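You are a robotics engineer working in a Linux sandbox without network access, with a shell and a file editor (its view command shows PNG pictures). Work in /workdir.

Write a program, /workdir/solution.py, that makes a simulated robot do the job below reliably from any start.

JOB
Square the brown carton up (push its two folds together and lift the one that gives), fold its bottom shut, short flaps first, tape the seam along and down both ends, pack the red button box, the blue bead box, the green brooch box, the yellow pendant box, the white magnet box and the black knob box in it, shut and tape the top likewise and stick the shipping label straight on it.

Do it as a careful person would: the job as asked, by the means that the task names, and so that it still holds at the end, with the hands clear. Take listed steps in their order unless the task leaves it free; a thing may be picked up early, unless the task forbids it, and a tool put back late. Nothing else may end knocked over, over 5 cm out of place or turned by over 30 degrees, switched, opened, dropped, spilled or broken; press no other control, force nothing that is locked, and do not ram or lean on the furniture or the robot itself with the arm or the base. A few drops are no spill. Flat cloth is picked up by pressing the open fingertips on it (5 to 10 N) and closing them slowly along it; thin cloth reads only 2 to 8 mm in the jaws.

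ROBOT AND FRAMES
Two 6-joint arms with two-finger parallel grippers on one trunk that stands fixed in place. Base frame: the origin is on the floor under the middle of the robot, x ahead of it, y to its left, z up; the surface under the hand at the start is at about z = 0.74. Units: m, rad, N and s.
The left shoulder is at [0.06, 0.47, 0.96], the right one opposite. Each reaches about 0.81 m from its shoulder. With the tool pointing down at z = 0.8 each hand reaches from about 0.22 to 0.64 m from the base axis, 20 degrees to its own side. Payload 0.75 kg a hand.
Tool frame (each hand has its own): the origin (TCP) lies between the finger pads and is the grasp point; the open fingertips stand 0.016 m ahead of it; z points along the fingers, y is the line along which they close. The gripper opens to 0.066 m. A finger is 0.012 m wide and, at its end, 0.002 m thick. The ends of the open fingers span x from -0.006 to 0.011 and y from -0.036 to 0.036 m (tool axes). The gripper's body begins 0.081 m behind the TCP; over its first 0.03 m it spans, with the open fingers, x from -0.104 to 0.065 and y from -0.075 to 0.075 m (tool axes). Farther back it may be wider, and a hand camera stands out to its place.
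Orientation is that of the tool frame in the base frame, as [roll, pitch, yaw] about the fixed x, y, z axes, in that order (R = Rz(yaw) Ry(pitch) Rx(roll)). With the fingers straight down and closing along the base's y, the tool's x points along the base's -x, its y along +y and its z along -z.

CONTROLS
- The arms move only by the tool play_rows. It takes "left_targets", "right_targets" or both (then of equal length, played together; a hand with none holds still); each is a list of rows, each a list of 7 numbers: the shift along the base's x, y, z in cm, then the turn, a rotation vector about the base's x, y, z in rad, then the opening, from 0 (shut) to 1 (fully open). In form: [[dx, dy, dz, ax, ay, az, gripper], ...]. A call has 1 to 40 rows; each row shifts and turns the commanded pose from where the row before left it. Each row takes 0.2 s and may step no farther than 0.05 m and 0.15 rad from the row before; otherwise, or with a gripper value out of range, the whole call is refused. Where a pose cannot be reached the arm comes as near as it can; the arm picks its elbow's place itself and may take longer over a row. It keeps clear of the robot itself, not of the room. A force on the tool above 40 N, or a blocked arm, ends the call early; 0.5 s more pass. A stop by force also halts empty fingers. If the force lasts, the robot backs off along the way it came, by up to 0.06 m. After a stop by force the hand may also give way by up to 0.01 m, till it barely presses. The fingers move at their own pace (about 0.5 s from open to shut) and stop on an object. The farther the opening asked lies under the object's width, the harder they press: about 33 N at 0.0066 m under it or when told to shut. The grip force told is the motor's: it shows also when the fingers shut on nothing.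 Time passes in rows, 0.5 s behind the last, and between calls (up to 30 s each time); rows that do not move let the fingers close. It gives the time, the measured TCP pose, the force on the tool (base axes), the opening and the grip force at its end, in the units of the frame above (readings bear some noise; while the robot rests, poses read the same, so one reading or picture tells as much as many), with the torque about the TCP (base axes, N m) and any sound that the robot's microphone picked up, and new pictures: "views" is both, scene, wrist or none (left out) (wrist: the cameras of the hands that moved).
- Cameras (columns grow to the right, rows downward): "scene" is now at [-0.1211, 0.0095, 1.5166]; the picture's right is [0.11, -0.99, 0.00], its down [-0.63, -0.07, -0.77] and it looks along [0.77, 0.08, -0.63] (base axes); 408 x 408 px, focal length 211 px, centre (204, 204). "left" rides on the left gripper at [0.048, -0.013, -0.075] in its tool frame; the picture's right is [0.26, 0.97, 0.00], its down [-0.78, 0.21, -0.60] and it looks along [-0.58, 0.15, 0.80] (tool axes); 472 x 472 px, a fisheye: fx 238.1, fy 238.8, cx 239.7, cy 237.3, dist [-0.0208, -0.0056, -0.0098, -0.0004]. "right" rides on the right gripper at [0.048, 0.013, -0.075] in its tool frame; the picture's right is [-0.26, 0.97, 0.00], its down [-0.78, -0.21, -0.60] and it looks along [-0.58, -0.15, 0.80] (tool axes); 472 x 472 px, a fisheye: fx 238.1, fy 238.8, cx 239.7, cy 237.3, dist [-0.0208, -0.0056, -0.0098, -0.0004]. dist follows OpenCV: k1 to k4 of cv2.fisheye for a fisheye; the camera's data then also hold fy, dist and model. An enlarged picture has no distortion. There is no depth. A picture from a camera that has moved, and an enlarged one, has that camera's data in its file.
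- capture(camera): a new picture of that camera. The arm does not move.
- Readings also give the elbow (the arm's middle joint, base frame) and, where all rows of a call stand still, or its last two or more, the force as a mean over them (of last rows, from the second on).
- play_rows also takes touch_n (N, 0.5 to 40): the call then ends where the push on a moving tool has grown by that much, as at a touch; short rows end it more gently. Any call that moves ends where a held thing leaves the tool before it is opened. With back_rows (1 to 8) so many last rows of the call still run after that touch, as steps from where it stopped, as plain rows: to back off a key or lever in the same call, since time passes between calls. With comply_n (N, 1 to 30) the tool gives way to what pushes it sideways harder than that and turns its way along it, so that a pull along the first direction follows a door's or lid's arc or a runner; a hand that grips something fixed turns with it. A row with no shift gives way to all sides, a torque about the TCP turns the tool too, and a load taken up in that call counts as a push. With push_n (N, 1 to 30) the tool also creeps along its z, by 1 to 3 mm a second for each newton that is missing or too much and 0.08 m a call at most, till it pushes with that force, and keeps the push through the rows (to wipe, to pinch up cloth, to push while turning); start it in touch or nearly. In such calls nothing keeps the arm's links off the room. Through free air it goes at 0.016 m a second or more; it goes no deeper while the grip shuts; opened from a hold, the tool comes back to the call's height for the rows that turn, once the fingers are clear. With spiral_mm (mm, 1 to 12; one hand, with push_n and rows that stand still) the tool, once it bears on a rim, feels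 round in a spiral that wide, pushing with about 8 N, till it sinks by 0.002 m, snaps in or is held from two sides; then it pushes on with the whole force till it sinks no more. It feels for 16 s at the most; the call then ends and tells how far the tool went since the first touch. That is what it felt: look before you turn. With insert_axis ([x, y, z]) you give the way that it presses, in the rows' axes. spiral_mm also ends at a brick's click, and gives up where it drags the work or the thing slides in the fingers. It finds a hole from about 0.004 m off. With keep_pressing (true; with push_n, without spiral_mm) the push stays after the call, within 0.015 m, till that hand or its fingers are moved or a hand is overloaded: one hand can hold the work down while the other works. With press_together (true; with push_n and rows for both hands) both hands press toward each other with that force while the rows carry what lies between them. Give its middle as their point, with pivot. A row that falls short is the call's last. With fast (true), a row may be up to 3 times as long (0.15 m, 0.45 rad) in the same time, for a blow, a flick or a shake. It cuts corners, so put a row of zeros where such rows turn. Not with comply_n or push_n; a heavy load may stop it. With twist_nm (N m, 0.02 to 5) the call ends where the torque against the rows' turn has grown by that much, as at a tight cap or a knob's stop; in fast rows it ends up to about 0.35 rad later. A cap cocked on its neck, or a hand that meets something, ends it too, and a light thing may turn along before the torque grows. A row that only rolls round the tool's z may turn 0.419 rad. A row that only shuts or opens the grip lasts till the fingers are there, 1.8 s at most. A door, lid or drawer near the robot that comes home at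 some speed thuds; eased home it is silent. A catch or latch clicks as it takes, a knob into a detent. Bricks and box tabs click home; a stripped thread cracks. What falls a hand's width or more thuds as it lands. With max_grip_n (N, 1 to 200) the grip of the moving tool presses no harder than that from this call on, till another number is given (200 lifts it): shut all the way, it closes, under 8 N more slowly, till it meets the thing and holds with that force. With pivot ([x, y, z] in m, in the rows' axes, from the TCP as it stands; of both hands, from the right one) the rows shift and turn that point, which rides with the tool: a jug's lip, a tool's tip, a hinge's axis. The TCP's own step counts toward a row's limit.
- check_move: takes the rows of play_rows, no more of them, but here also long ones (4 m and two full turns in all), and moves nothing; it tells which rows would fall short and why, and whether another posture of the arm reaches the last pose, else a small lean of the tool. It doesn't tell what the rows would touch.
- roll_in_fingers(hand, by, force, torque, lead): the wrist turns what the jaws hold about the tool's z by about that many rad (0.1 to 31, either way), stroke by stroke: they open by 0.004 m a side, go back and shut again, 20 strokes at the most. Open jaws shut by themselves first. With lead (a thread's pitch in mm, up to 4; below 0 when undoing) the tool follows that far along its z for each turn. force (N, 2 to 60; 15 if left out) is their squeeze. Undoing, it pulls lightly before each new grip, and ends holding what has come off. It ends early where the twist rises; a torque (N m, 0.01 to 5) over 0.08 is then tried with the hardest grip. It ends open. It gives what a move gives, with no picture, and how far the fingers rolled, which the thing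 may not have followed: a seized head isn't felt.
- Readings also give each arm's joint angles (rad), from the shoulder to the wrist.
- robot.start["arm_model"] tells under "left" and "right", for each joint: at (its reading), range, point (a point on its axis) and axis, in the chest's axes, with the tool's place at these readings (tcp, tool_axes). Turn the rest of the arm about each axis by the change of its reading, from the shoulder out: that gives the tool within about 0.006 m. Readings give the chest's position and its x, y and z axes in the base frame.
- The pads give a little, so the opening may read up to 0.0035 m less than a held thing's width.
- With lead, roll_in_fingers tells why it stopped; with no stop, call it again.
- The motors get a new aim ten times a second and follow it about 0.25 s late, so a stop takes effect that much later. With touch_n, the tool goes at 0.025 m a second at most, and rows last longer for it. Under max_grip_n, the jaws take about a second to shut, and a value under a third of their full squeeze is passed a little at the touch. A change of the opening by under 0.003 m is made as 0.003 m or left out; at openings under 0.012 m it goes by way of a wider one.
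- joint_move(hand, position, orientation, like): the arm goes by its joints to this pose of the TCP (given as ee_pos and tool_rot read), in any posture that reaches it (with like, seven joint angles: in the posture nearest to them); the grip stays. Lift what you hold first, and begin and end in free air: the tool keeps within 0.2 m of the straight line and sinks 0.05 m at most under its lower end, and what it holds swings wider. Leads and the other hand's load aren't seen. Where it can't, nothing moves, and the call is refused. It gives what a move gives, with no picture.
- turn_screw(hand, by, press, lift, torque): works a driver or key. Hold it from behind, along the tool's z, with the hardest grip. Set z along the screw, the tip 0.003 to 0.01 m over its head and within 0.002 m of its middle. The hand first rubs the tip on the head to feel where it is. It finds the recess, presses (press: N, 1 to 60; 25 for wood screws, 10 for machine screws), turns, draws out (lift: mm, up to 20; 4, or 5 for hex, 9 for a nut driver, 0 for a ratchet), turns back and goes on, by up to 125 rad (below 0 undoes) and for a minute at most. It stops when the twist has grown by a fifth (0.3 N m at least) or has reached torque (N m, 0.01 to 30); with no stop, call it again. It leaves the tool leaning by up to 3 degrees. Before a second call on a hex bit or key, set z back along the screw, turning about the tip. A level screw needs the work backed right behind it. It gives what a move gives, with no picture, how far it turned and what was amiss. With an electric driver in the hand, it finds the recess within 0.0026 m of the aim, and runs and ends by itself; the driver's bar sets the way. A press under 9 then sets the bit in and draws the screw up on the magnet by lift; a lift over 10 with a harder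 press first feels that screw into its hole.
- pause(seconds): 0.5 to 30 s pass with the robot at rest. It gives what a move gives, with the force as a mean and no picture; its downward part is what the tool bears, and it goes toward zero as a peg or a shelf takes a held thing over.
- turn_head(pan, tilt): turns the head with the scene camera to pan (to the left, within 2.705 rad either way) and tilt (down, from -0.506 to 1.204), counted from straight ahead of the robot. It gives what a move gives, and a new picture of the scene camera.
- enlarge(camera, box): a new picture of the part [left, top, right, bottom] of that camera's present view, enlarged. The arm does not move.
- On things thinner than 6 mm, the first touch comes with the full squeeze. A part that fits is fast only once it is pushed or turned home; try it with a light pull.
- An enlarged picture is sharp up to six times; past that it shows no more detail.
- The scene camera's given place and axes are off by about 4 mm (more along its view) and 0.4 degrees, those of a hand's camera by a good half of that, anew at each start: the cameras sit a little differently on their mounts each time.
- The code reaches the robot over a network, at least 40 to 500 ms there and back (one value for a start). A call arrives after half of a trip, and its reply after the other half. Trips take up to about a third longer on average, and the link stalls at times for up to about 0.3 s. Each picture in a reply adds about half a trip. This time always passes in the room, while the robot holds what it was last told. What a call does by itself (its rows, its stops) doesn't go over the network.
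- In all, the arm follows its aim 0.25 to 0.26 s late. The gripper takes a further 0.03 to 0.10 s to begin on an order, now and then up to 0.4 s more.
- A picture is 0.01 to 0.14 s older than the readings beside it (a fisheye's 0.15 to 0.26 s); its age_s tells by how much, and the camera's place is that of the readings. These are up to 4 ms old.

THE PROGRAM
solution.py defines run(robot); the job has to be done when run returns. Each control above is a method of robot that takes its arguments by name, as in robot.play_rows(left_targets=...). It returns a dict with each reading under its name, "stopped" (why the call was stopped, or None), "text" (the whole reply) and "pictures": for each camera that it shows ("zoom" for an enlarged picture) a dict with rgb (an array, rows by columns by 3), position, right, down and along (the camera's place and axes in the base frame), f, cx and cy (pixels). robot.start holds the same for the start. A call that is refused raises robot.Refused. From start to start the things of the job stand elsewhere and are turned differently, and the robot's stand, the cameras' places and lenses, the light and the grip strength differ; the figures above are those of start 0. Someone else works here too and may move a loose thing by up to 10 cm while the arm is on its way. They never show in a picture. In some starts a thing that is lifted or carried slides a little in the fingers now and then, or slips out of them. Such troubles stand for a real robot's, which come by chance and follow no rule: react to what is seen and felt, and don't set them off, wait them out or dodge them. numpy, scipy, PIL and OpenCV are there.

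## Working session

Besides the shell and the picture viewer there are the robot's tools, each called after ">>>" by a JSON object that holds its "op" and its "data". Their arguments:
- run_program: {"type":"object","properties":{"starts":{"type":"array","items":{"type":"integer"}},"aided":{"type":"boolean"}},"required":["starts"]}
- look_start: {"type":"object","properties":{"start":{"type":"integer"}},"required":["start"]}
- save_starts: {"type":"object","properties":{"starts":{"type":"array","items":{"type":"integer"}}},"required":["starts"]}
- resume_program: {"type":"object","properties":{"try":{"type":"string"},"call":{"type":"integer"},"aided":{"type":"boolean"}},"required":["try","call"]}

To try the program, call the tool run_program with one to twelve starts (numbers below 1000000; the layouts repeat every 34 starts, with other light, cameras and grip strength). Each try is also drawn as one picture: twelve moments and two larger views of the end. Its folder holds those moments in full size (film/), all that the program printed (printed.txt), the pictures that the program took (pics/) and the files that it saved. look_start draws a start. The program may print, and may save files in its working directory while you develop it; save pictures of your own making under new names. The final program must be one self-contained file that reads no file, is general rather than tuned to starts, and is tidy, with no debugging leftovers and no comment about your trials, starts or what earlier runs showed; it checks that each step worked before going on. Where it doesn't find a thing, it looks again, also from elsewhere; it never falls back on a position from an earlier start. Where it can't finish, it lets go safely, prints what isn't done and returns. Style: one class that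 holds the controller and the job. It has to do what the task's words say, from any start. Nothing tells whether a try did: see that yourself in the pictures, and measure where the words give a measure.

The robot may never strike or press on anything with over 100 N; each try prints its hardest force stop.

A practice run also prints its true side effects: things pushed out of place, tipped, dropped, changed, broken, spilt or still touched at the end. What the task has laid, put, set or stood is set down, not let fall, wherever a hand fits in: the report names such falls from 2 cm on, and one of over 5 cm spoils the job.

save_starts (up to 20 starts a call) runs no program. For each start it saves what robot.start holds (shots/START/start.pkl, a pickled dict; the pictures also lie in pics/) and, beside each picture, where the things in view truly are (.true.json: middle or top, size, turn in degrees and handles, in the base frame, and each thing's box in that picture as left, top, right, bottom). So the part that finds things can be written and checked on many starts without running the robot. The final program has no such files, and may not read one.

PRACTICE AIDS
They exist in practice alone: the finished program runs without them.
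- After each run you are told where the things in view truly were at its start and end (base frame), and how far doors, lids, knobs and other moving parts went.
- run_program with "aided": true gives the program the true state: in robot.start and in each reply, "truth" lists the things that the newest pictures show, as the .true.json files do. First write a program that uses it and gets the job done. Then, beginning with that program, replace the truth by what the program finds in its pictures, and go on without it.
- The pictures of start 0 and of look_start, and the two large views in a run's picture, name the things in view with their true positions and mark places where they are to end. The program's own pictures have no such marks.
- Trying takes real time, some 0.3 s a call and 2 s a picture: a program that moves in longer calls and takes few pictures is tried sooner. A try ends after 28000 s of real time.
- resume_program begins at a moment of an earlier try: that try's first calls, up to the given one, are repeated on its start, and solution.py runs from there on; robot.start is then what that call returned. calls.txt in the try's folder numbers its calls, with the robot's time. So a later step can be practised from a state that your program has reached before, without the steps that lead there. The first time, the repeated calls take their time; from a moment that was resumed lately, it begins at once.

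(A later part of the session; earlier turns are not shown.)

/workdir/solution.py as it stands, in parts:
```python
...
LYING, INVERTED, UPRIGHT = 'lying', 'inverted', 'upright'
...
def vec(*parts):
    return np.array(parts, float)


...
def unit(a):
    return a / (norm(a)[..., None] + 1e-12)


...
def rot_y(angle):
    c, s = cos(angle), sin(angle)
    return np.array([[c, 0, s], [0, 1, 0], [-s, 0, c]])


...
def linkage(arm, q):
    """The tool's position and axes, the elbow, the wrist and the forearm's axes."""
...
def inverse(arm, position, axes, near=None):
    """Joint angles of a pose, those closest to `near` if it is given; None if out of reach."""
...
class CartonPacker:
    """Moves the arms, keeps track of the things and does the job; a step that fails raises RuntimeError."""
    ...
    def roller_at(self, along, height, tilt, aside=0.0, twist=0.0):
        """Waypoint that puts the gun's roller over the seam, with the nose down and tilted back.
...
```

```bash
cd /workdir && grep "STOP\|RETRY\|LOOK.*crack\|LOOK.*square\|== [234]" runs/093_start177/log.txt | cut -c1-200 | head -30; n=$(grep -n "STOP" runs/093_start177/log.txt | head -1 | cut -d: -f1); sed -n "$((n-9)),$((n+6))p" runs/093_start177/log.txt | cut -c1-200
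```

```text
t59 == 2 square_up real 338
t123   LOOK crack_open:1191/approach_carton lyi [386 -40] phi93 th4 f[0 0 0 0] q0.25 off [0 0] err[ 2 -1] -0 2 lyi tf[0 0 0 0] tilt[2 0 1]
t133   LOOK crack_open:1203/find_carton lyi [385 -45] phi92 th4 f[0 0 0 0] q0.24 off [ 0 -8] err[ 0 -1] -0 2 lyi tf[0 0 0 0] tilt[1 0 1]
t139   LOOK square_up:1240/find_carton lyi [387 -45] phi93 th4 f[0 0 0 0] q0.25 off [2 1] err[2 0] -0 2 lyi tf[0 0 0 0] tilt[1 1 1]
t150   LOOK crack_open:1191/approach_carton lyi [381 -37] phi91 th4 f[0 0 0 0] q0.25 off [1 2] err[2 0] -0 2 lyi tf[0 0 0 0] tilt[1 0 1]
t160   LOOK crack_open:1203/find_carton lyi [382 -45] phi92 th4 f[0 0 0 0] q0.24 off [ 2 -8] err[ 2 -1] 0 2 lyi tf[0 0 0 0] tilt[1 1 1]
t166   LOOK square_up:1240/find_carton lyi [382 -45] phi92 th4 f[0 0 0 0] q0.25 off [0 1] err[ 2 -1] -0 2 lyi tf[0 0 0 0] tilt[1 0 1]
t169   LOOK crack_open:1191/approach_carton lyi [382 -45] phi92 th4 f[0 0 0 0] q0.25 off [0 0] err[ 2 -1] 0 2 lyi tf[0 0 0 0] tilt[1 1 1]
t178   LOOK crack_open:1203/find_carton lyi [379 -50] phi91 th5 f[0 0 0 0] q0.24 off [-6 -8] err[ 0 -1] -1 3 lyi tf[0 0 0 0] tilt[1 1 1]
t184   LOOK square_up:1240/find_carton lyi [381 -49] phi91 th4 f[0 0 0 0] q0.25 off [2 1] err[3 0] -0 2 lyi tf[0 0 0 0] tilt[1 0 1]
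t187   LOOK crack_open:1191/approach_carton lyi [380 -49] phi91 th4 f[0 0 0 0] q0.25 off [-1  0] err[2 0] -0 2 lyi tf[0 0 0 0] tilt[1 1 1]
t196   LOOK crack_open:1203/find_carton lyi [383 -55] phi91 th2 f[0 0 0 0] q0.23 off [ 2 -8] err[ 4 -1] 0 0 lyi tf[0 0 0 0] tilt[1 0 1]
t201   LOOK square_up:1240/find_carton lyi [380 -54] phi91 th4 f[0 0 0 0] q0.24 off [-3  1] err[1 0] -0 2 lyi tf[0 0 0 0] tilt[1 0 1]
t204   LOOK crack_open:1191/approach_carton lyi [380 -54] phi91 th4 f[0 0 0 0] q0.24 off [0 0] err[1 0] -0 2 lyi tf[0 0 0 0] tilt[1 1 1]
t214   LOOK crack_open:1203/find_carton lyi [402 -35] phi96 th3 f[0 0 0 0] q0.16 off [12  6] err[19  7] 5 1 lyi tf[0 0 0 0] tilt[ 1  3 44]
t234   LOOK square_up:1240/find_carton lyi [381 -45] phi90 th3 f[0 0 0 0] q0.24 off [-21 -10] err[3 0] -0 1 lyi tf[0 0 0 0] tilt[1 0 0]
t237   LOOK crack_open:1191/approach_carton lyi [381 -45] phi90 th3 f[0 0 0 0] q0.24 off [ 0 -1] err[ 3 -1] -0 1 lyi tf[0 0 0 0] tilt[1 1 1]
t247   LOOK crack_open:1203/find_carton lyi [377 -50] phi92 th4 f[0 0 0 0] q0.24 off [-4 -7] err[1 0] 0 2 lyi tf[0 0 0 0] tilt[1 1 1]
t252   LOOK square_up:1240/find_carton lyi [377 -50] phi92 th4 f[0 0 0 0] q0.24 off [0 0] err[1 0] 0 2 lyi tf[0 0 0 0] tilt[1 0 0]
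t256   LOOK crack_open:1191/approach_carton lyi [378 -50] phi91 th4 f[0 0 0 0] q0.24 off [1 0] err[2 0] -0 2 lyi tf[0 0 0 0] tilt[1 1 1]
t266   LOOK crack_open:1203/find_carton lyi [381 -56] phi91 th2 f[0 0 0 0] q0.23 off [ 3 -8] err[ 4 -1] -0 0 lyi tf[0 0 0 0] tilt[1 0 1]
t271   LOOK square_up:1240/find_carton lyi [379 -56] phi91 th3 f[0 0 0 0] q0.24 off [-1  0] err[ 3 -1] -0 1 lyi tf[0 0 0 0] tilt[1 0 1]
t275   LOOK crack_open:1191/approach_carton lyi [379 -56] phi91 th3 f[0 0 0 0] q0.24 off [0 0] err[ 3 -1] -0 1 lyi tf[0 0 0 0] tilt[1 0 1]
t280 STOP crack_open:1195/move stopped in row 1 (right hand): the force on the tool passed its limit at 40 N (the readings are from after the stop); the commanded pose is now the me
t280 RETRY stopped in row 1 (right hand): the force on the tool passed its limit at 40 N (the reading ['square_up:1238', 'crack_open:1195']
t330   LOOK crack_open:1191/approach_carton lyi [380 -38] phi89 th3 f[0 0 0 0] q0.24 off [-1  1] err[2 0] 0 1 lyi tf[0 0 0 0] tilt[1 0 1]
t340   LOOK crack_open:1203/find_carton lyi [380 -45] phi89 th2 f[0 0 0 0] q0.25 off [-3 -8] err[ 2 -1] -0 0 lyi tf[0 0 0 0] tilt[1 0 1]
t345   LOOK square_up:1240/find_carton lyi [383 -45] phi89 th2 f[0 0 0 0] q0.25 off [3 0] err[ 5 -1] -0 0 lyi tf[0 0 0 0] tilt[1 0 1]
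t349   LOOK crack_open:1191/approach_carton lyi [380 -45] phi89 th2 f[0 0 0 0] q0.24 off [-3  0] err[ 1 -1] -0 0 lyi tf[0 0 0 0] tilt[2 0 1]
t358   LOOK crack_open:1203/find_carton lyi [382 -33] phi88 th27 f[0 0 0 0] q0.29 off [-2  2] err[ 2 -2] -1 -0 lyi tf[0 0 0 0] tilt[1 0 0]
t269 crack_open:1207/move_both l[374 154 821] e[ 1  0 -1] F[-1  0 -5] w52.8 r[ 384 -237  910] e[ 2 -2  2] F[ 0  1 -4] w52.8
t271 step_aside:972/wait_at l[ 379  290 1020] e[-1  0  0] F[ 5 -2  0] w52.8 r[ 380 -248 1020] e[0 2 0] F[ 0 -1 -5] w52.8
t271   LOOK square_up:1240/find_carton lyi [379 -56] phi91 th3 f[0 0 0 0] q0.24 off [-1  0] err[ 3 -1] -0 1 lyi tf[0 0 0 0] tilt[1 0 1]
t275 crack_open:1191/approach_carton l[375 149 831] e[-1  2  2] F[-5  5  2] w52.8 r[ 384 -258  832] e[ 1 -1 -2] F[1 1 2] w52.8
t275   LOOK crack_open:1191/approach_carton lyi [379 -56] phi91 th3 f[0 0 0 0] q0.24 off [0 0] err[ 3 -1] -0 1 lyi tf[0 0 0 0] tilt[1 0 1]
t276 crack_open:1193/arrive l[375 145 774] e[-1 -1 -1] F[1 0 4] w52.8 r[ 383 -259  781] e[ 0 -2  0] F[3 1 3] w52.8
t278 crack_open:1195/move l[377 144 760] e[1 0 1] F[-4  4  3] w52.8 r[ 383 -255  770] e[0 1 5] F[-7 -6 16] w52.2
t278 crack_open:1195/move l[377 140 760] e[ 1 -1  0] F[-5  6  1] w52.8 r[ 386 -254  770] e[ 3 -1  5] F[-12 -12  25] w54.2
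t280 crack_open:1195/move l[377 137 760] e[ 1 -1  0] F[ 2 -1  0] w52.8 r[ 387 -251  770] e[ 4 -1  6] F[0 1 5] w53.6
t280 STOP crack_open:1195/move stopped in row 1 (right hand): the force on the tool passed its limit at 40 N (the readings are from after the stop); the commanded pose is now the me
t280 RETRY stopped in row 1 (right hand): the force on the tool passed its limit at 40 N (the reading ['square_up:1238', 'crack_open:1195']
t280 free_hands:1925/push l[377 137 760] e[0 0 0] F[ 2 -2  0] w52.8
t282 free_hands:1930/grip l[377 137 760] e[0 0 0] F[ 2 -3  0]
t284 free_hands:1933/move l[375 138 849] e[-2  1 -1] F[ 0  0 -6]
t284 free_hands:1933/move l[378 138 851] e[1 1 1] F[ 0  1 -4]
t285 free_hands:1925/push r[ 386 -251  770] e[-1  0  0] F[-6 -2  1] w52.8
```

```bash
cd /workdir && for r in runs/093_start1*; do echo -n "${r: -3} "; grep -m1 "LOOK lay_tape:1606" $r/log.txt | cut -d' ' -f6-14 | tr -s ' ' | cut -c1-24 | tr '\n' ' '; grep -m2 HELD $r/log.txt | tail -1 | tr -s ' ' | cut -d' ' -f4- | tr '\n' ' ';  grep -m1 -A3 "lay_tape:1612" $r/log.txt | sed -E 's/.*r(\[[^]]*\]) e(\[[^]]*\]).*roller(\[[^]]*\]).*/\1 e\2 ro\3/' | tr -s ' ' | awk 'NR==1{printf "%s |",$0} NR>1{sub(/^\[[^]]*\] /,""); printf " %s |",$0}'; echo; done
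```

```text
170 inv [400 38] phi152 th88 [ 43 -17 14] beta 29.3 [ 575 -46 1033] e[ 0 1 -1] ro[-134 0 -61] | e[ 0 -2 -2] ro[-128 -2 -51] | e[ 11 -10 3] ro[-112 -2 -44] | e[ 9 -9 3] ro[-110 -2 -32] |
171 inv [397 6] phi156 th88  [ 40 -17 15] beta 32.5 [ 578 -67 1029] e[ 1 1 -2] ro[-136 1 -62] | e[ 1 -2 2] ro[-129 -1 -47] | e[ 8 -9 3] ro[-107 -4 -45] | e[ 8 -8 2] ro[-99 -3 -43] |
172 inv [396 7] phi151 th88  [ 38 -17 13] beta 29.8 [ 570 -78 1028] e[ 0 1 -1] ro[-135 0 -61] | e[ 1 -1 0] ro[-129 -1 -49] | e[ 8 -9 3] ro[-106 -3 -44] | e[10 -9 2] ro[-99 -2 -42] |
173 inv [398 5] phi153 th90  [ 39 -17 13] beta 31.0 [ 575 -77 1030] e[ 0 -3 0] ro[-136 -3 -60] | e[ 1 -1 -1] ro[-129 -1 -50] | e[10 -7 2] ro[-107 -1 -45] | e[ 9 -6 4] ro[-98 -1 -41] |
174 inv [414 6] phi154 th89  [ 39 -17 13] beta 29.5 [ 593 -72 1028] e[ 1 0 -2] ro[-136 0 -62] | e[0 0 1] ro[-128 0 -48] | e[ 7 -8 5] ro[-105 -2 -42] | e[ 9 -9 3] ro[-97 -3 -41] |
175 inv [396 9] phi150 th89  [ 38 -17 10] beta 27.3 [ 570 -79 1025] e[ 2 0 -2] ro[-136 0 -62] | e[-1 0 -1] ro[-127 -1 -50] | e[ 10 -10 4] ro[-111 -2 -44] | e[10 -9 2] ro[-111 -3 -33] |
176 inv [397 2] phi155 th89  [ 40 -17 11] beta 30.2 [ 580 -69 1030] e[4 1 1] ro[-138 2 -59] | e[ 2 0 -30] ro[-124 -5 -77] | e[ 34 -14 -41] ro[-121 -8 -84] | t319 STOP press_on_wall:1577/roll stopped in row 3 (right hand): the arm was blocked; the commanded pose is now the measured one |
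177 inv [390 -8] phi150 th90 [ 39 -17 8] beta 25.9 [ 562 -98 1026] e[ 0 -1 -2] ro[-136 0 -62] | e[ 0 -1 1] ro[-128 -2 -48] | e[ 9 -10 2] ro[-110 -2 -45] | e[ 9 -10 2] ro[-106 -3 -45] |
178 inv [411 6] phi151 th88  [ 37 -17 13] beta 29.7 [ 584 -81 1027] e[-1 0 -2] ro[-134 -1 -61] | e[ 1 -1 -2] ro[-129 -1 -52] | e[ 11 -11 4] ro[-111 -3 -43] | e[ 9 -8 5] ro[-111 -3 -30] |
179 inv [398 5] phi154 th88  [ 38 -17 11] beta 29.1 [ 577 -74 1029] e[2 0 1] ro[-138 1 -60] | e[ 0 0 -2] ro[-127 -1 -51] | e[ 9 -9 4] ro[-107 -2 -43] | e[ 9 -9 5] ro[-100 -2 -40] |
183 inv [397 6] phi151 th88  [ 38 -17 11] beta 28.1 [ 571 -83 1026] e[ 2 -1 -2] ro[-137 1 -62] | e[0 0 0] ro[-127 0 -49] | e[ 11 -10 3] ro[-110 -2 -44] | e[ 9 -8 6] ro[-108 -1 -41] |
189 inv [396 19] phi150 th90 [ 37 -17 11] beta 26.5 [ 568 -71 1025] e[ 0 0 -2] ro[-135 -1 -62] | e[-1 0 -2] ro[-126 -1 -50] | e[ 12 -12 4] ro[-113 -1 -44] | e[10 -9 3] ro[-112 -1 -32] |
```

```bash
cd /workdir && sed -n 160,321p src/a_base.py
```

```text
    first, second = (stacked(side) for side in zip(*product(blocks, others)))
    edges = np.concatenate([first[1], second[1]], 2).transpose(0, 2, 1)
    normals = np.concatenate([edges, unit(np.cross(edges[:, :3, None], edges[:, None, 3:]).reshape(-1, 9, 3))], 1)
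    reach = np.abs(normals @ edges.transpose(0, 2, 1)) @ np.c_[first[2], second[2]][..., None]
    return (np.abs(normals @ (first[0] - second[0])[..., None]) - reach).max(1).min()


# ---------------------------------------------------------------- the things

ROOM = [block((0.25, -0.9, 0.6), (1.0, 0.9, TABLE)),
        block((-0.2, -0.7, 0.6), (0.18, 0.7, 0.83)),
        block((0.68, -0.3, TABLE), (0.8, 0.35, 1.0))]


def changed(thing, **changes):
    return SimpleNamespace(**{**vars(thing), **changes})


def loose(name, centre, phi=0):
    """A box, the gun or the label; `rest` tells how it is tipped, as it may be after a fall."""
    return SimpleNamespace(name=name, centre=centre, phi=phi, rest=np.eye(3), home=None, lost_at=None)


def axes_of(thing):
    return rot_z(thing.phi) @ thing.rest


def placed_thing(thing, origin, phi):
    return changed(thing, centre=origin + rot_z(phi) @ thing.centre, phi=thing.phi + phi)


def same_place(thing, before):
    return norm(thing.centre - before.centre) < 0.012 and abs(wrap(thing.phi - before.phi, 90)) < 6


def carton_blocks(carton):
    """The four walls, the four flaps of the end that is worked on, and those of the other end."""
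    u, v = level_axes(carton.phi)
    if carton.stance == LYING:
        across, end, height = UP, -v, TABLE + CARD + WIDTH / 2 * sin(carton.theta)
    else:
        across, end, height = v, UP, RIM[carton.stance] - HEIGHT / 2
    middle = carton.centre + height * UP
    slant = sin(carton.theta) * across - cos(carton.theta) * u
    facing = cos(carton.theta) * across + sin(carton.theta) * u
    sides = [(-WIDTH / 2 * slant, u, -across), (LENGTH / 2 * u, slant, facing),
             (WIDTH / 2 * slant, u, across), (-LENGTH / 2 * u, slant, -facing)]
    blocks = [(middle + place + CARD / 2 * out, np.c_[along, end, out],
               vec(WIDTH if i % 2 else LENGTH, HEIGHT, CARD) / 2)
              for i, (place, along, out) in enumerate(sides)]
    for way, angles in ((end, carton.flaps), (-end, [90 * (carton.stance == UPRIGHT)] * 4)):
        for i, ((place, along, out), angle) in enumerate(zip(sides, angles)):
            hinge = middle + place + CARD / 2 * out + (HEIGHT / 2 - i % 2 * CARD) * way
            reach, face = cos(angle) * way - sin(angle) * out, cos(angle) * out + sin(angle) * way
            blocks.append((hinge + FLAP / 2 * reach, np.c_[along, reach, face],
                           vec(WIDTH - 0.01 if i % 2 else LENGTH - 0.006, FLAP, CARD) / 2))
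    return blocks


def gun_blocks(origin, axes):
    """The handle, the roll and the nose."""
    return placed([block((-0.1535, -0.028, -0.016), (-0.024, -0.006, 0.016)),
                   *[(GUN_ROLL, rot_z(a), vec(0.051, 0.021, GUN_HALF_HEIGHT)) for a in (0, 45, 90, 135)],
                   block((0.09, -0.063, -0.029), (0.153, -0.02, 0.029))], origin, axes)


def blocks_of(thing):
    """The room that a box, the gun or the label on its feeder takes up."""
    if thing.name == GUN:
        return gun_blocks(thing.centre, axes_of(thing))
    feeder = block((-0.033, -0.06, BOARD - FEEDER), (0.087, 0.06, -0.001))
    return placed([feeder if thing.name == LABEL else block(-BOX_HALF, BOX_HALF)], thing.centre, axes_of(thing))


def resting(thing, height):
    """The thing raised or lowered till it rests on a level surface."""
    return changed(thing, centre=thing.centre + (height - skin(blocks_of(thing))[:, 2].min()) * UP)


# ---------------------------------------------------------------- the arms

JOINT_LOW = vec(-3.054, -1.815, 0.035, -3.054, -1.8326, -3.054)
JOINT_HIGH = vec(3.054, 1.2217, 3.1067, 3.054, 2.199, 3.054)
UPPER_ARM, FOREARM, HAND, FULL_OPENING = vec(0.0596, 0, 0.3), 0.3, 0.2, 0.066
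HAND_BLOCKS = [block((-0.028, -0.078, -0.1), (0.028, 0.078, -0.075)),
               block((0.028, -0.025, -0.095), (0.065, 0.025, -0.07)),
               block((-0.118, -0.026, -0.14), (-0.065, 0.026, -0.093)),
               block((-0.065, -0.015, -0.14), (0, 0.015, -0.11)),
               block((-0.03, -0.03, -0.2), (0.03, 0.03, -0.1))]


def linkage(arm, q):
    """The tool's position and axes, the elbow, the wrist and the forearm's axes."""
    a = np.degrees(q) * vec(-arm.side, 1, 1, -arm.side, 1, -arm.side)
    upper = rot_z(a[0]) @ rot_y(a[1])
    elbow = arm.shoulder + upper @ UPPER_ARM
    fore = upper @ rot_y(a[2]) @ rot_z(a[3])
    wrist = elbow + FOREARM * fore[:, 2]
    tool = fore @ rot_y(a[4]) @ rot_z(a[5])
    return wrist + HAND * tool[:, 2], tool, elbow, wrist, fore


def forward(arm, q):
    return linkage(arm, q)[:2]


def inverse(arm, position, axes, near=None):
    """Joint angles of a pose, those closest to `near` if it is given; None if out of reach."""
    wrist = position - HAND * axes[:, 2] - arm.shoulder
    upper, crook = norm(UPPER_ARM), np.arctan2(UPPER_ARM[0], UPPER_ARM[2])
    stretch = (wrist @ wrist - upper ** 2 - FOREARM ** 2) / (2 * upper * FOREARM)
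    if abs(stretch) > 1:
        return None
    bend, pan = np.arccos(stretch), np.arctan2(wrist[1], wrist[0])
    pitch = np.arctan2(norm(wrist[:2]), wrist[2]) - np.arctan2(FOREARM * np.sin(bend), upper + FOREARM * stretch)
    m = (rot_z(np.degrees(pan)) @ rot_y(np.degrees(pitch + bend))).T @ axes
    q = vec(-arm.side * pan, pitch - crook, bend + crook, -arm.side * np.arctan2(m[1, 2], m[0, 2]),
            np.arccos(np.clip(m[2, 2], -1, 1)), -arm.side * np.arctan2(m[2, 1], -m[2, 0]))
    if near is not None:
        twins = [near + wrap(t - near, 2 * np.pi) for t in (q, q * vec(1, 1, 1, 1, -1, 1) + np.pi * vec(0, 0, 0, 1, 0, 1))]
        q = min(twins, key=lambda t: np.abs(t - near).sum())
    return q


def in_range(q):
    return q is not None and bool(np.all(q > JOINT_LOW) and np.all(q < JOINT_HIGH))


def command_for(arm, q, drift):
    """The pose to order so that the soft joints, last moved the way of `drift`, come to rest at q."""
    _, tool, elbow, wrist, fore = linkage(arm, q)
    level = rot_z(np.degrees(-arm.side * q[0]))[:, 1]
    axles = np.array([0 * UP, level, level, -arm.side * fore[:, 2], fore[:, 1], -arm.side * tool[:, 2]])

    def moment(lever):
        return axles @ vec(-lever[1], lever[0], 0)

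    upper = moment(elbow - arm.shoulder) * vec(0, 1, 0, 0, 0, 0)
    lower = moment(wrist - elbow) * vec(0, 1, 1, 0, 0, 0)
    own = 25.4 * upper + 17.8 * lower + moment(tool @ vec(-0.15, 0, 1.1))
    gun = arm.laden * (upper + lower + moment(tool @ vec(0.04, -0.018, 0.235)))
    friction = vec(3.7, 8.4, 6.2, 2.7, 4.6, 4.2) + vec(0, 1.3, 0.6, 2.7, 0.5, 0) * np.abs(own + 4 * gun)
    sag = vec(0, 2.4, 1.1, 6.6, 2.5, 68) * own + vec(0, 17.3, 8.7, 110, 38, 540) * gun
    return forward(arm, q + (drift * friction - sag) / 1000 - arm.offset)


def hand_blocks(opening):
    """The gripper in its own frame; each finger is three blocks that taper toward the tip."""
    gap = FULL_OPENING / 2 * opening
    fingers = [block((-wide, s * gap, back), (wide, s * (gap + thick), front))
               for s in (1, -1)
               for wide, thick, back, front in ((0.008, 0.006, -0.006, 0.016), (0.017, 0.014, -0.03, -0.006),
                                                (0.027, 0.024, -0.075, -0.03))]
    return HAND_BLOCKS + fingers


def arm_blocks(arm, q, opening, load=()):
    position, tool, elbow, wrist, fore = linkage(arm, q)
    forearm = ((elbow + wrist) / 2, fore, vec(0.025, 0.04, FOREARM / 2 + 0.025))
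    return placed(hand_blocks(opening) + list(load), position, tool) + [forearm]
```

```bash
cd /workdir && sed -n "148,200p" runs/093_start176/log.txt | grep -v " l\[" | cut -c1-150; grep -n "" runs/093_start176/calls.txt | sed -n '1p;175,178p' | cut -c1-260
```

```text
t349 free_hands:1925/push r[ 552 -164  935] e[ 0  0 -1] F[-1 -2 -4] w21.8 roller[-147 -126 -135] q5 0.86
t351 free_hands:1933/move r[ 551 -164 1019] e[ 0  1 -7] F[  0   1 -10] w21.8 roller[-146 -127  -51] q5 1.02
t353 free_hands:1933/move r[ 486 -207 1024] e[ 2  0 -1] F[11  2 -4] w21.9 roller[-107 -194  -45] q5 0.98
t356 step_aside:972/wait_at r[ 479 -244 1119] e[-1  1 -1] F[ 9  1 -2] w21.8 roller[-171 -170   23] q5 0.72
t356   LOOK attempt:1957/seek_carton inv [377   7] phi153 th89 f[49 86 52 87] q0.25 off [ 0 -1] err[-2 -5] -0 -0 inv tf[50 87 51 87] tilt[1 0 1]
t376 return_gun:1553/travel r[ 439 -312  790] e[-4 -1  2] F[ 2  2 -2] w21.8 roller[-377 -208 -106] q5 0.30
t377 return_gun:1554/push r[ 445 -311  771] e[2 0 1] F[-8 -4  6] w21.9 roller[-382 -204 -123] q5 0.30
t378 return_gun:1557/withdraw r[ 446 -311  771] e[3 0 1] F[-6 -3  7] w45.8
t379 return_gun:1557/withdraw r[ 421 -310  806] e[ 2  1 -2] F[ 6  3 -5] w45.9
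t380 return_gun:1558/move r[ 417 -310  868] e[-2  0  0] F[ 1 -1 -5] w45.9
t381 fetch_gun:1460/approach r[ 417 -312  839] e[ 3 -2  4] F[-5 -3  1] w45.9
t382   LOOK tape gun [ 486 -296  781] -1 q0.33 off [ 3 -1  0] err [-6 -8  0]
t384 grip_gun:1466/arrive r[ 424 -313  815] e[-2 -1 -2] F[-6 -3  4] w45.9
t385 grip_gun:1466/arrive r[ 428 -310  817] e[1 2 0] F[-5 -4  3] w45.9
t387 grip_gun:1467/arrive r[ 448 -313  772] e[-1 -1  0] F[-7 -4  6] w45.8
t388 grip_gun:1468/grip r[ 448 -312  772] e[0 0 0] F[-8 -4  8] w21.9
t394 fetch_gun:1463/travel r[ 482 -245 1118] e[ 2  1 -2] F[ 0  3 -8] w21.9 roller[-172 -177   25] q5 0.71
t395   HELD 28.1 [ 40 -17   9] beta 26.3
t400 lay_tape:1606/approach_carton r[ 534 -139 1119] e[-2  3  0] F[-10  -2  -7] w21.8 roller[-147  -68   29] q5 0.82
t400   LOOK lay_tape:1606/approach_carton inv [377   7] phi153 th89 f[49 86 52 87] q0.25 off [0 0] err[-2 -5] -0 -0 inv tf[50 87 51 87] tilt[1 1 1]
t402   HELD 28.0 [ 40 -17   9] beta 26.2
t414 lay_tape:1612/move r[ 555  -74 1029] e[ 1 -1  0] F[1 1 0] w21.8 roller[-137   -1  -60] q5 0.65
t415 lay_tape:1613/move r[ 547  -71 1036] e[ 0 -2 -4] F[ 9  4 -6] w21.8 roller[-126   -4  -53] q5 0.64
t418 press_on_wall:1577/roll r[ 522  -58 1050] e[ 9 -7  6] F[15  4 -4] w22.6 roller[-111    0  -43] q5 0.54 heard: rip
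t418 press_on_wall:1577/roll r[ 520  -57 1049] e[ 7 -6  5] F[ 0 -4 -5] w22.7 roller[-107   -1  -43] q5 0.55
t419 press_on_wall:1577/roll r[ 522  -59 1051] e[10 -8  7] F[-3 -7 -4] w22.9 roller[-106    0  -40] q5 0.57
t420 lay_tape:1616/roll r[ 523  -59 1060] e[10 -8  3] F[  5  -1 -10] w22.9 roller[-104   -1  -30] q5 0.59 heard: rip
t423 lay_tape:1618/roll r[ 515  -49 1115] e[1 3 3] F[ 1  2 -9] w21.8 roller[-90   4  25] q5 0.67 heard: rip
t424 lay_tape:1619/move r[ 522  -54 1113] e[2 2 6] F[-10  -5  -6] w21.8 roller[-100    5   23] q5 0.67
t429 lay_tape:1621/roll r[ 449  -25 1081] e[-2  0 14] F[9 5 2] w24.2 roller[-3 -1 -2] q5 0.48 heard: rip, rip, rip, rip
t442 lay_tape:1626/roll r[ 355   21 1088] e[-5  0 14] F[ 4  6 -1] w24.2 roller[80 -3 -3] q5 0.23 heard: rip, rip
t446 lay_tape:1627/move r[ 163  128 1056] e[-3  2  1] F[  2 -11  -5] w21.9 roller[108   1  20] q5 0.94
t449   HELD 27.8 [ 42 -17  11] beta 28.7
t449   LOOK lay_tape:1631/find_carton inv [378   7] phi153 th89 f[90 90 90 90] q0.22 off [1 0] err[-1 -6] -0 -1 inv tf[90 90 90 90] tilt[1 1 0]
t461 lay_tape:1633/arrive r[ 143  138 1014] e[-1  1  0] F[ 0  1 -2] w21.9 roller[129   1 -24] q5 1.01
t462 press_on_wall:1577/roll r[ 154  129 1012] e[-12   2   1] F[-7 15 -5] w23.8 roller[103  -1 -11] q5 1.02 heard: rip
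t463 press_on_wall:1577/roll r[ 155  128 1012] e[-10   1   1] F[-4  1 -2] w24.2 roller[101  -1  -9] q5 1.03
1:1 4.8 s play_rows
175:175 332.5 s enlarge
176:176 343.7 s play_rows
177:177 343.8 s enlarge
178:178 344.6 s play_rows
```

```bash
cd /workdir && grep -l "arm was blocked" runs/0[789]*/log.txt | tr '\n' ' '; echo; grep -h "STOP" runs/08[5-9]*/log.txt runs/09*/log.txt | awk '{print $3, $10,$11,$12,$13}' | sed -E 's/:[0-9]+//' | sort | uniq -c; ls -d runs/08[5-9]* runs/09* | wc -l; cat dev/mock2.py
```

```text
runs/075_start0/log.txt runs/075_start6/log.txt runs/077_start6/log.txt runs/083_start0/log.txt runs/084_start0/log.txt runs/087_start40/log.txt runs/093_start176/log.txt 
      1 crack_open/move the force on the
      1 crack_open/push the force on the
      1 fetch_gun/travel the held thing left
      1 free_hands/move the arm was blocked;
      2 free_hands/move the force on the
      1 lay_tape/approach_carton the force on the
      1 lay_tape/roll the force on the
      1 pick_box/arrive the force on the
      4 pick_box/move the force on the
      1 pick_box/move the held thing left
      1 press_on_wall/roll the arm was blocked;
      3 return_gun/travel the force on the
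      1 shift_carton/push_both the force on the
     13 shut_end/push_both the force on the
      3 step_aside/wait_at the force on the
62
"""dry run: python3 dev/mock2.py START...  (perfect tracking; warns of near collisions, singular wrists, long reach)"""
import sys,os,io,contextlib,pickle,json,numpy as np
from scipy.spatial.transform import Rotation as Rot
os.makedirs(f'/tmp/mock{os.getpid()}',exist_ok=True); os.chdir(f'/tmp/mock{os.getpid()}')
sys.path.insert(0,'/workdir'); import solution as S
from solution import *
class Robot:
    class Refused(Exception): pass
    def __init__(s,start):
        st=pickle.load(open(f'/workdir/shots/{start}/start.pkl','rb')); s.pics=st['pictures']
        s.truth=[t for c in ('scene','left','right') for t in json.load(open(f'/workdir/shots/{start}/pics/000_{c}.true.json'))['things']]
        s.q={h:np.array(st[h+'_joint angles'])[[0,1,3,4,5,6]] for h in SIDE}; s.w={h:.066 for h in SIDE}; s.t=0; s.n=0; s.pic=0
        s.arm={h:SimpleNamespace(side=k,shoulder=vec(.06,.47*k,.96)) for h,k in SIDE.items()}; s.start=s.reply()
        t=[t for t in s.truth if 'inside' in t['name']][0]; u,v=level_axes(t['yaw']+180)
        s.start['carton']=SimpleNamespace(stance=LYING,centre=vec(*t['top'][:2],0)+.042*v-.075*u,phi=t['yaw']+180,theta=2,flaps=[0]*4)
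    def reply(s):
        s.n+=1; r={'stopped':None,'text':'heard: rip','time_s':s.t,'truth':s.truth,'pictures':{**s.pics,'zoom':s.pics['scene']}}
        for h in SIDE:
            p,R=forward(s.arm[h],s.q[h]); r.update({h+'_ee_pos':p,h+'_tool_rot':Rot.from_matrix(R).as_euler('xyz'),h+'_ft_force':np.zeros(3),h+'_grip_width':s.w[h],h+'_grasp_force':0.,h+'_joint angles':np.insert(s.q[h],2,0)})
        return r
    def __getattr__(s,n):
        s.pic+=n in('enlarge','capture'); return lambda **k: s.reply()
W={}
def warn(kind,tag,val,start):
    k=(tag,kind); W.setdefault(k,{}); W[k][start]=min(val,W[k].get(start,9))
S.fit_loose=lambda *a:None; S.fit_held_label=lambda *a:float(os.environ.get("ASKEW",0)); S.TRIES=1
class Mocked(Dev):
    def find_carton(s,slack=0,theta_slack=0,flap_slack=0,**e): s.carton=changed(s.carton,**e); R.pic+=1
    def seek_carton(s,*g): s.carton=R.start['carton']
    def find(s,t,*a,**k):
        s.scene_view(t.centre,.2); n='red tape gun' if t.name==GUN else t.name
        if n in s.T: f=s.true_thing(n,90 if n in BOXES else 180)
        else: f=s.true_thing(LABEL,180); f.centre=f.centre+rot_z(f.phi)@vec(.004,.146,-.046)
        vars(t).update(vars(f)); return t
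    def find_held_gun(s):
        s.sagged = not getattr(s, 'sagged', 0) and 'settle' in caller(); s.note_held_gun(changed(s.held_gun, axes=rot_y(-47 if s.sagged else -GUN_LEAN[s.carton.stance]) @ np.diag([1., -1, -1])))
    def tape_is_on(s): return True
    def free_hands(s): pass
    def label_on_top(s): s.step_aside(LEFT,RIGHT); return SimpleNamespace(centre=s.on_top(0,-.026,0),phi=s.carton.phi)
    def calibrate(s):
        S.adjust_errors=lambda *a:(np.zeros(36),np.full(16,99)); super().calibrate()
    def play(s,paths,touching=(),**k):
        tag=S.caller(); n=max(map(len,paths.values())); things=s.obstacles(); nc=len(things)
        c=s.carton; things=sum(map(blocks_of,s.things()),ROOM)
        for i in range(n):
            for h,p in paths.items():
                q,g=p[i]; step=np.abs(q-R.q[h]).max(); R.q[h]=q; R.w[h]=g*.066 if g else .051 if 'box' in tag else .022 if 'gun' in tag or h==RIGHT and s.held_gun else .003 if 'pinch' in tag or R.w[h]==.003 else 0
                if q[4]<.25: warn('q5 '+h,tag,q[4],START)
                if step>.7: warn('-jstep '+h,tag,-step,START)
                m=np.minimum(q-JOINT_LOW,JOINT_HIGH-q)
                if m.min()<.08: warn(f'limit{m.argmin()} '+h,tag,m.min(),START)
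                d=norm(linkage(s.arms[h],q)[3]-s.arms[h].shoulder)
                r=norm((linkage(s.arms[h],q)[3]-s.arms[h].shoulder)[:2])
                if s.arms[h].laden and r>.525: warn('-laden r',tag,-r,START)
                if d>.582: warn('-reach '+h,tag,-d,START)
            if i%2 and i<n-1: continue
            B={h:arm_blocks(s.arms[h],R.q[h],R.w[h]/.066,s.arms[h].load) for h in SIDE}
            g=clearance(skin(B[LEFT]),B[RIGHT])
            if g<.015: warn('arms',tag,g,START)
            for h in paths:
                body=skin(B[h][:5]+B[h][-1:]); g=clearance(body,things)
                if g<.012: warn('things '+h,tag,g,START)
                if c and 'travel' in tag or 'aside' in tag or 'approach' in tag:
                    g=clearance(skin(B[h]),s.obstacles())
                    if g<.01: warn('travel '+h,tag,g,START)
        R.t+=.6+.2*n; CartonPacker.play(s,paths,touching,**k)
exec(os.environ.get('SET',''),vars(S))
S.Mocked=Mocked; S.CLASS='Mocked'
for START in sys.argv[1:]:
    R=Robot(START)
    with contextlib.redirect_stdout(io.StringIO()): run(R)
    print(START,round(R.t),'s',R.n,'calls',R.pic,'pics',end='; ')
print()
for k,v in W.items(): print(*k,' '.join(f'{a}:{b:.3f}' for a,b in sorted(v.items(),key=lambda x:x[1])[:5]),f'({len(v)})')
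```

```bash
cd /workdir && for r in 075_start0 075_start6 077_start6 083_start0 084_start0 087_start40; do echo $r; grep -B2 -m1 "arm was blocked" runs/$r/log.txt | cut -c1-135; done; cat > dev/t8.py <<'E'
import sys; sys.path.insert(0,'/workdir')
from solution import *
np.set_printoptions(precision=3,suppress=True)
arm=SimpleNamespace(side=-1,shoulder=vec(.06,-.47,.96))
def load(q):
    p,tool,elbow,wrist,fore=linkage(arm,q); out=unit((wrist-arm.shoulder)*vec(1,1,0))
    up,lo=(elbow-arm.shoulder)@out,(wrist-elbow)@out
    return 25.4*up+17.8*lo+tool@vec(-.15,0,1.1)@out+4*(up+lo+tool@vec(.04,-.018,.235)@out), up+lo
def show(x,y,phi,beta,places,stance=INVERTED):
    s=CartonPacker.__new__(CartonPacker); s.carton=SimpleNamespace(stance=stance,centre=vec(x,y,0),phi=phi)
    s.held_gun=SimpleNamespace(origin=vec(.04,-.017,.011),axes=rot_y(-beta)@np.diag([1.,-1,-1])); o=[]
    for pl in places:
        p,R,_=s.roller_at(*pl); q=inverse(arm,p,R)
        o.append('none' if q is None else f'L{load(q)[0]:.1f} r{load(q)[1]:.3f} q1 {q[1]:.2f} q5 {q[4]:.2f}')
    print(x,y,phi,beta,' | '.join(o))
FAR=[(-.135,-.06,-8),(-.127,-.049,-8),(-.088,-.045,-8),(-.088,-.004,-8,0,-3),(-.097,.018,-8)]
NEAR=[(.105,.018,59),(.128,.015,59),(.128,-.024,59),(.109,-.04,57,0,10),(.116,-.054,57),(.133,-.048,56,-.03)]
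if __name__=='__main__':
    for c in ((.397,.002,155,30),(.377,.007,153,26),(.414,.006,154,29.5),(.4,.038,152,29),(.39,-.008,150,26)): show(*c,FAR)
    print()
    for c in ((.397,.002,155,30),(.377,.007,153,28),(.414,.006,154,29.5),(.4,.038,152,29),(.39,-.008,150,26)): show(*c,NEAR)
    print()
    show(.399,.008,156,32,FAR,UPRIGHT); show(.4,.038,152,32,FAR,UPRIGHT); show(.4,.038,152,32,NEAR,UPRIGHT)
E
python3 dev/t8.py
```

```text
075_start0
t716 lay_tape:1039/arrive r[589 -49 973] e[ 1 -2 -1] F[-13  -7  -5] w21.8 roller[-139   -3  -46] q5 0.77
t719 lay_tape:1040/roll r[567 -39 930] e[ 23 -16 -44] F[-4 -2 -2] w21.8 roller[-118  -12  -88] q5 0.66 heard: rip
t719 STOP lay_tape:1040/roll stopped in row 8 (right hand): the arm was blocked; the commanded pose is now the measured one
075_start6
t282 lay_tape:1039/arrive r[ 586  -53 1038] e[ 2 -1  0] F[-13  -6  -6] w21.8 roller[-141   -2  -46] q5 0.73
t284 lay_tape:1040/roll r[568 -46 985] e[ 28 -18 -54] F[-4 -3 -4] w21.8 roller[-121  -15  -98] q5 0.65
t284 STOP lay_tape:1040/roll stopped in row 7 (right hand): the arm was blocked; the commanded pose is now the measured one
077_start6
t293 lay_tape:1417/arrive r[ 580  -49 1031] e[ 1  0 -8] F[23 13 -6] w21.8 roller[-132   -1  -53] q5 0.71
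t294 lay_tape:1420/push r[ 573  -45 1012] e[  5  -2 -27] F[-9 -6 -6] w21.8 roller[-123   -7  -71] q5 0.69
t294 STOP lay_tape:1420/push stopped in row 3 (right hand): the arm was blocked; the commanded pose is now the measured one
083_start0
t430 lay_tape:1388/roll r[200 163 993] e[-13   4   3] F[-4  4  0] w23.7 roller[105   2 -49] q5 0.90
t433 lay_tape:1389/move r[ 186  182 1021] e[-139  245 -171] F[ 1  4 -2] w23.3 roller[161  -3 -47] q5 0.92
t433 STOP lay_tape:1389/move stopped in row 11 (right hand): the arm was blocked; the commanded pose is now the measured one
084_start0
t807 lay_tape:1375/move r[564 -44 938] e[ -2   0 -28] F[ 21  12 -10] w21.8 roller[-122   -7  -76] q5 0.70
t809 lay_tape:1377/roll r[561 -43 934] e[ 30 -17 -50] F[-3 -2 -4] w21.8 roller[-121  -11  -80] q5 0.70
t809 STOP lay_tape:1377/roll stopped in row 3 (right hand): the arm was blocked; the commanded pose is now the measured one
087_start40
t1165 free_hands:1870/push r[178 161 958] e[0 0 0] F[0 2 1] w22.4 roller[129   1  -4] q5 1.17
t1167 free_hands:1878/move r[176 164 985] e[ -3   3 -63] F[ 0  5 -3] w22.4 roller[132  -5  25] q5 1.21
t1167 STOP free_hands:1878/move stopped in row 6 (right hand): the arm was blocked; the commanded pose is now the measured one
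0.397 0.002 155 30 L14.2 r0.514 q1 0.60 q5 0.78 | L14.1 r0.509 q1 0.57 q5 0.78 | L13.5 r0.487 q1 0.48 q5 0.70 | L13.5 r0.490 q1 0.48 q5 0.81 | L13.6 r0.492 q1 0.48 q5 0.85
0.377 0.007 153 26 L13.4 r0.481 q1 0.48 q5 0.65 | L13.3 r0.477 q1 0.46 q5 0.64 | L12.8 r0.456 q1 0.39 q5 0.57 | L12.8 r0.458 q1 0.36 q5 0.65 | L12.8 r0.461 q1 0.36 q5 0.68
0.414 0.006 154 29.5 L14.6 r0.526 q1 0.64 q5 0.78 | L14.4 r0.521 q1 0.62 q5 0.78 | L13.9 r0.499 q1 0.53 q5 0.70 | L13.9 r0.501 q1 0.52 q5 0.81 | L14.0 r0.504 q1 0.53 q5 0.85
0.4 0.038 152 29 L14.5 r0.518 q1 0.61 q5 0.68 | L14.4 r0.514 q1 0.59 q5 0.68 | L13.9 r0.496 q1 0.52 q5 0.61 | L13.9 r0.498 q1 0.51 q5 0.72 | L14.0 r0.500 q1 0.52 q5 0.76
0.39 -0.008 150 26 L13.2 r0.472 q1 0.45 q5 0.63 | L13.1 r0.467 q1 0.43 q5 0.62 | L12.6 r0.447 q1 0.36 q5 0.55 | L12.5 r0.450 q1 0.33 q5 0.63 | L12.6 r0.452 q1 0.33 q5 0.66

0.397 0.002 155 30 L12.6 r0.464 q1 0.44 q5 0.92 | L12.9 r0.476 q1 0.48 q5 0.96 | L12.9 r0.476 q1 0.53 q5 0.95 | L12.8 r0.467 q1 0.54 q5 0.98 | L12.8 r0.467 q1 0.53 q5 0.91 | L12.2 r0.448 q1 0.46 q5 0.95
0.377 0.007 153 28 L12.9 r0.477 q1 0.48 q5 0.96 | L13.2 r0.490 q1 0.53 q5 1.00 | L13.3 r0.490 q1 0.58 q5 0.99 | L13.1 r0.480 q1 0.58 q5 1.01 | L13.1 r0.480 q1 0.58 q5 0.95 | L12.5 r0.463 q1 0.51 q5 1.00
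0.414 0.006 154 29.5 L12.9 r0.472 q1 0.46 q5 0.89 | L13.1 r0.483 q1 0.50 q5 0.93 | L13.2 r0.483 q1 0.55 q5 0.93 | L13.1 r0.475 q1 0.56 q5 0.95 | L13.1 r0.474 q1 0.56 q5 0.88 | L12.4 r0.455 q1 0.49 q5 0.93
0.4 0.038 152 29 L14.0 r0.516 q1 0.62 q5 0.95 | L14.3 r0.528 q1 0.67 q5 0.99 | L14.3 r0.528 q1 0.71 q5 0.98 | L14.2 r0.519 q1 0.70 q5 0.99 | L14.2 r0.518 q1 0.70 q5 0.93 | L13.6 r0.501 q1 0.63 q5 0.98
0.39 -0.008 150 26 L12.8 r0.473 q1 0.47 q5 0.95 | L13.1 r0.486 q1 0.52 q5 0.99 | L13.2 r0.486 q1 0.57 q5 0.98 | L13.0 r0.476 q1 0.57 q5 1.01 | L13.1 r0.476 q1 0.57 q5 0.95 | L12.5 r0.460 q1 0.51 q5 1.00

0.399 0.008 156 32 L14.6 r0.528 q1 0.71 q5 0.72 | L14.5 r0.523 q1 0.68 q5 0.72 | L14.0 r0.500 q1 0.59 q5 0.64 | L13.9 r0.503 q1 0.56 q5 0.73 | L14.0 r0.505 q1 0.55 q5 0.76
0.4 0.038 152 32 L14.7 r0.525 q1 0.70 q5 0.62 | L14.6 r0.521 q1 0.67 q5 0.62 | L14.1 r0.503 q1 0.60 q5 0.54 | L14.1 r0.505 q1 0.57 q5 0.64 | L14.1 r0.507 q1 0.56 q5 0.66
0.4 0.038 152 32 L14.3 r0.526 q1 0.73 q5 0.98 | L14.6 r0.538 q1 0.78 q5 1.02 | L14.6 r0.538 q1 0.84 q5 1.01 | L14.5 r0.529 q1 0.85 q5 1.04 | L14.5 r0.528 q1 0.85 q5 0.97 | L13.9 r0.511 q1 0.77 q5 1.00
```

```bash
cd /workdir/dev && cat > t9.py <<'E'
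from t8 import *
def ev(x,y,phi,beta,places,stance):
    s=CartonPacker.__new__(CartonPacker); s.carton=SimpleNamespace(stance=stance,centre=vec(x,y,0),phi=phi)
    s.held_gun=SimpleNamespace(origin=vec(.04,-.017,.011),axes=rot_y(-beta)@np.diag([1.,-1,-1]))
    Q=[inverse(arm,*s.roller_at(*pl)[:2]) for pl in places]
    return max(load(q)[0] for q in Q), min(q[4] for q in Q)
NEW=[(-.135,-.06,-1),(-.127,-.049,-2.5),(-.088,-.045,-8),(-.088,-.004,-8,0,-3),(-.097,.018,-8)]
TOP=[(a,-.018,-12,-.005) for a in np.linspace(-.09,.05,8)]+[(.08,-.018,-5,-.005),(.08,.018,-5)]+[(.09,.018,t) for t in range(-5,30,3)]
show(.397,.002,155,30,[(-0.15, 0.03, -8, -0.07),(-.135,-.02,-1,-.01)]+NEW)
for st,be in ((INVERTED,28),(UPRIGHT,34)):
  for x,y in ((.385,-.02),(.385,-.005),(.385,.03),(.4,-.005),(.4,.03),(.396,.008)):
    print(st[:3],x,y,' | '.join(f'{phi}: far {ev(x,y,phi,be,NEW,st)[0]:.1f} near {ev(x,y,phi,be,NEAR,st)[0]:.1f} q5 {ev(x,y,phi,be,TOP,st)[1]:.2f}' for phi in (149,152,155,158)))
E
python3 t9.py
```

```text
0.397 0.002 155 30 L12.8 r0.471 q1 0.40 q5 0.97 | L13.5 r0.486 q1 0.46 q5 0.73 | L13.8 r0.494 q1 0.52 q5 0.66 | L13.7 r0.494 q1 0.51 q5 0.69 | L13.5 r0.487 q1 0.48 q5 0.70 | L13.5 r0.490 q1 0.48 q5 0.81 | L13.6 r0.492 q1 0.48 q5 0.85
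inv 0.385 -0.02 149: far 12.5 near 13.1 q5 0.23 | 152: far 12.8 near 12.7 q5 0.27 | 155: far 13.1 near 12.2 q5 0.32 | 158: far 13.4 near 11.8 q5 0.33
inv 0.385 -0.005 149: far 12.7 near 13.6 q5 0.23 | 152: far 13.0 near 13.1 q5 0.27 | 155: far 13.3 near 12.6 q5 0.31 | 158: far 13.6 near 12.2 q5 0.34
inv 0.385 0.03 149: far 13.3 near 14.5 q5 0.26 | 152: far 13.6 near 14.1 q5 0.28 | 155: far 13.9 near 13.6 q5 0.31 | 158: far 14.2 near 13.1 q5 0.36
inv 0.4 -0.005 149: far 13.1 near 13.6 q5 0.26 | 152: far 13.4 near 13.1 q5 0.29 | 155: far 13.7 near 12.6 q5 0.34 | 158: far 14.0 near 12.2 q5 0.34
inv 0.4 0.03 149: far 13.6 near 14.5 q5 0.28 | 152: far 13.9 near 14.1 q5 0.30 | 155: far 14.2 near 13.6 q5 0.34 | 158: far 14.5 near 13.1 q5 0.39
inv 0.396 0.008 149: far 13.2 near 13.9 q5 0.26 | 152: far 13.5 near 13.5 q5 0.29 | 155: far 13.8 near 13.0 q5 0.33 | 158: far 14.1 near 12.5 q5 0.36
upr 0.385 -0.02 149: far 12.9 near 13.7 q5 0.19 | 152: far 13.2 near 13.2 q5 0.23 | 155: far 13.4 near 12.8 q5 0.28 | 158: far 13.7 near 12.3 q5 0.27
upr 0.385 -0.005 149: far 13.1 near 14.1 q5 0.19 | 152: far 13.4 near 13.6 q5 0.23 | 155: far 13.7 near 13.2 q5 0.28 | 158: far 14.0 near 12.7 q5 0.29
upr 0.385 0.03 149: far 13.7 near 15.0 q5 0.22 | 152: far 14.0 near 14.5 q5 0.25 | 155: far 14.3 near 14.1 q5 0.28 | 158: far 14.5 near 13.6 q5 0.32
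upr 0.4 -0.005 149: far 13.5 near 14.1 q5 0.22 | 152: far 13.7 near 13.6 q5 0.26 | 155: far 14.0 near 13.2 q5 0.30 | 158: far 14.3 near 12.7 q5 0.29
upr 0.4 0.03 149: far 14.0 near 15.0 q5 0.25 | 152: far 14.3 near 14.5 q5 0.27 | 155: far 14.6 near 14.1 q5 0.31 | 158: far 14.9 near 13.6 q5 0.34
upr 0.396 0.008 149: far 13.6 near 14.4 q5 0.22 | 152: far 13.9 near 14.0 q5 0.25 | 155: far 14.1 near 13.5 q5 0.30 | 158: far 14.4 near 13.1 q5 0.30
```

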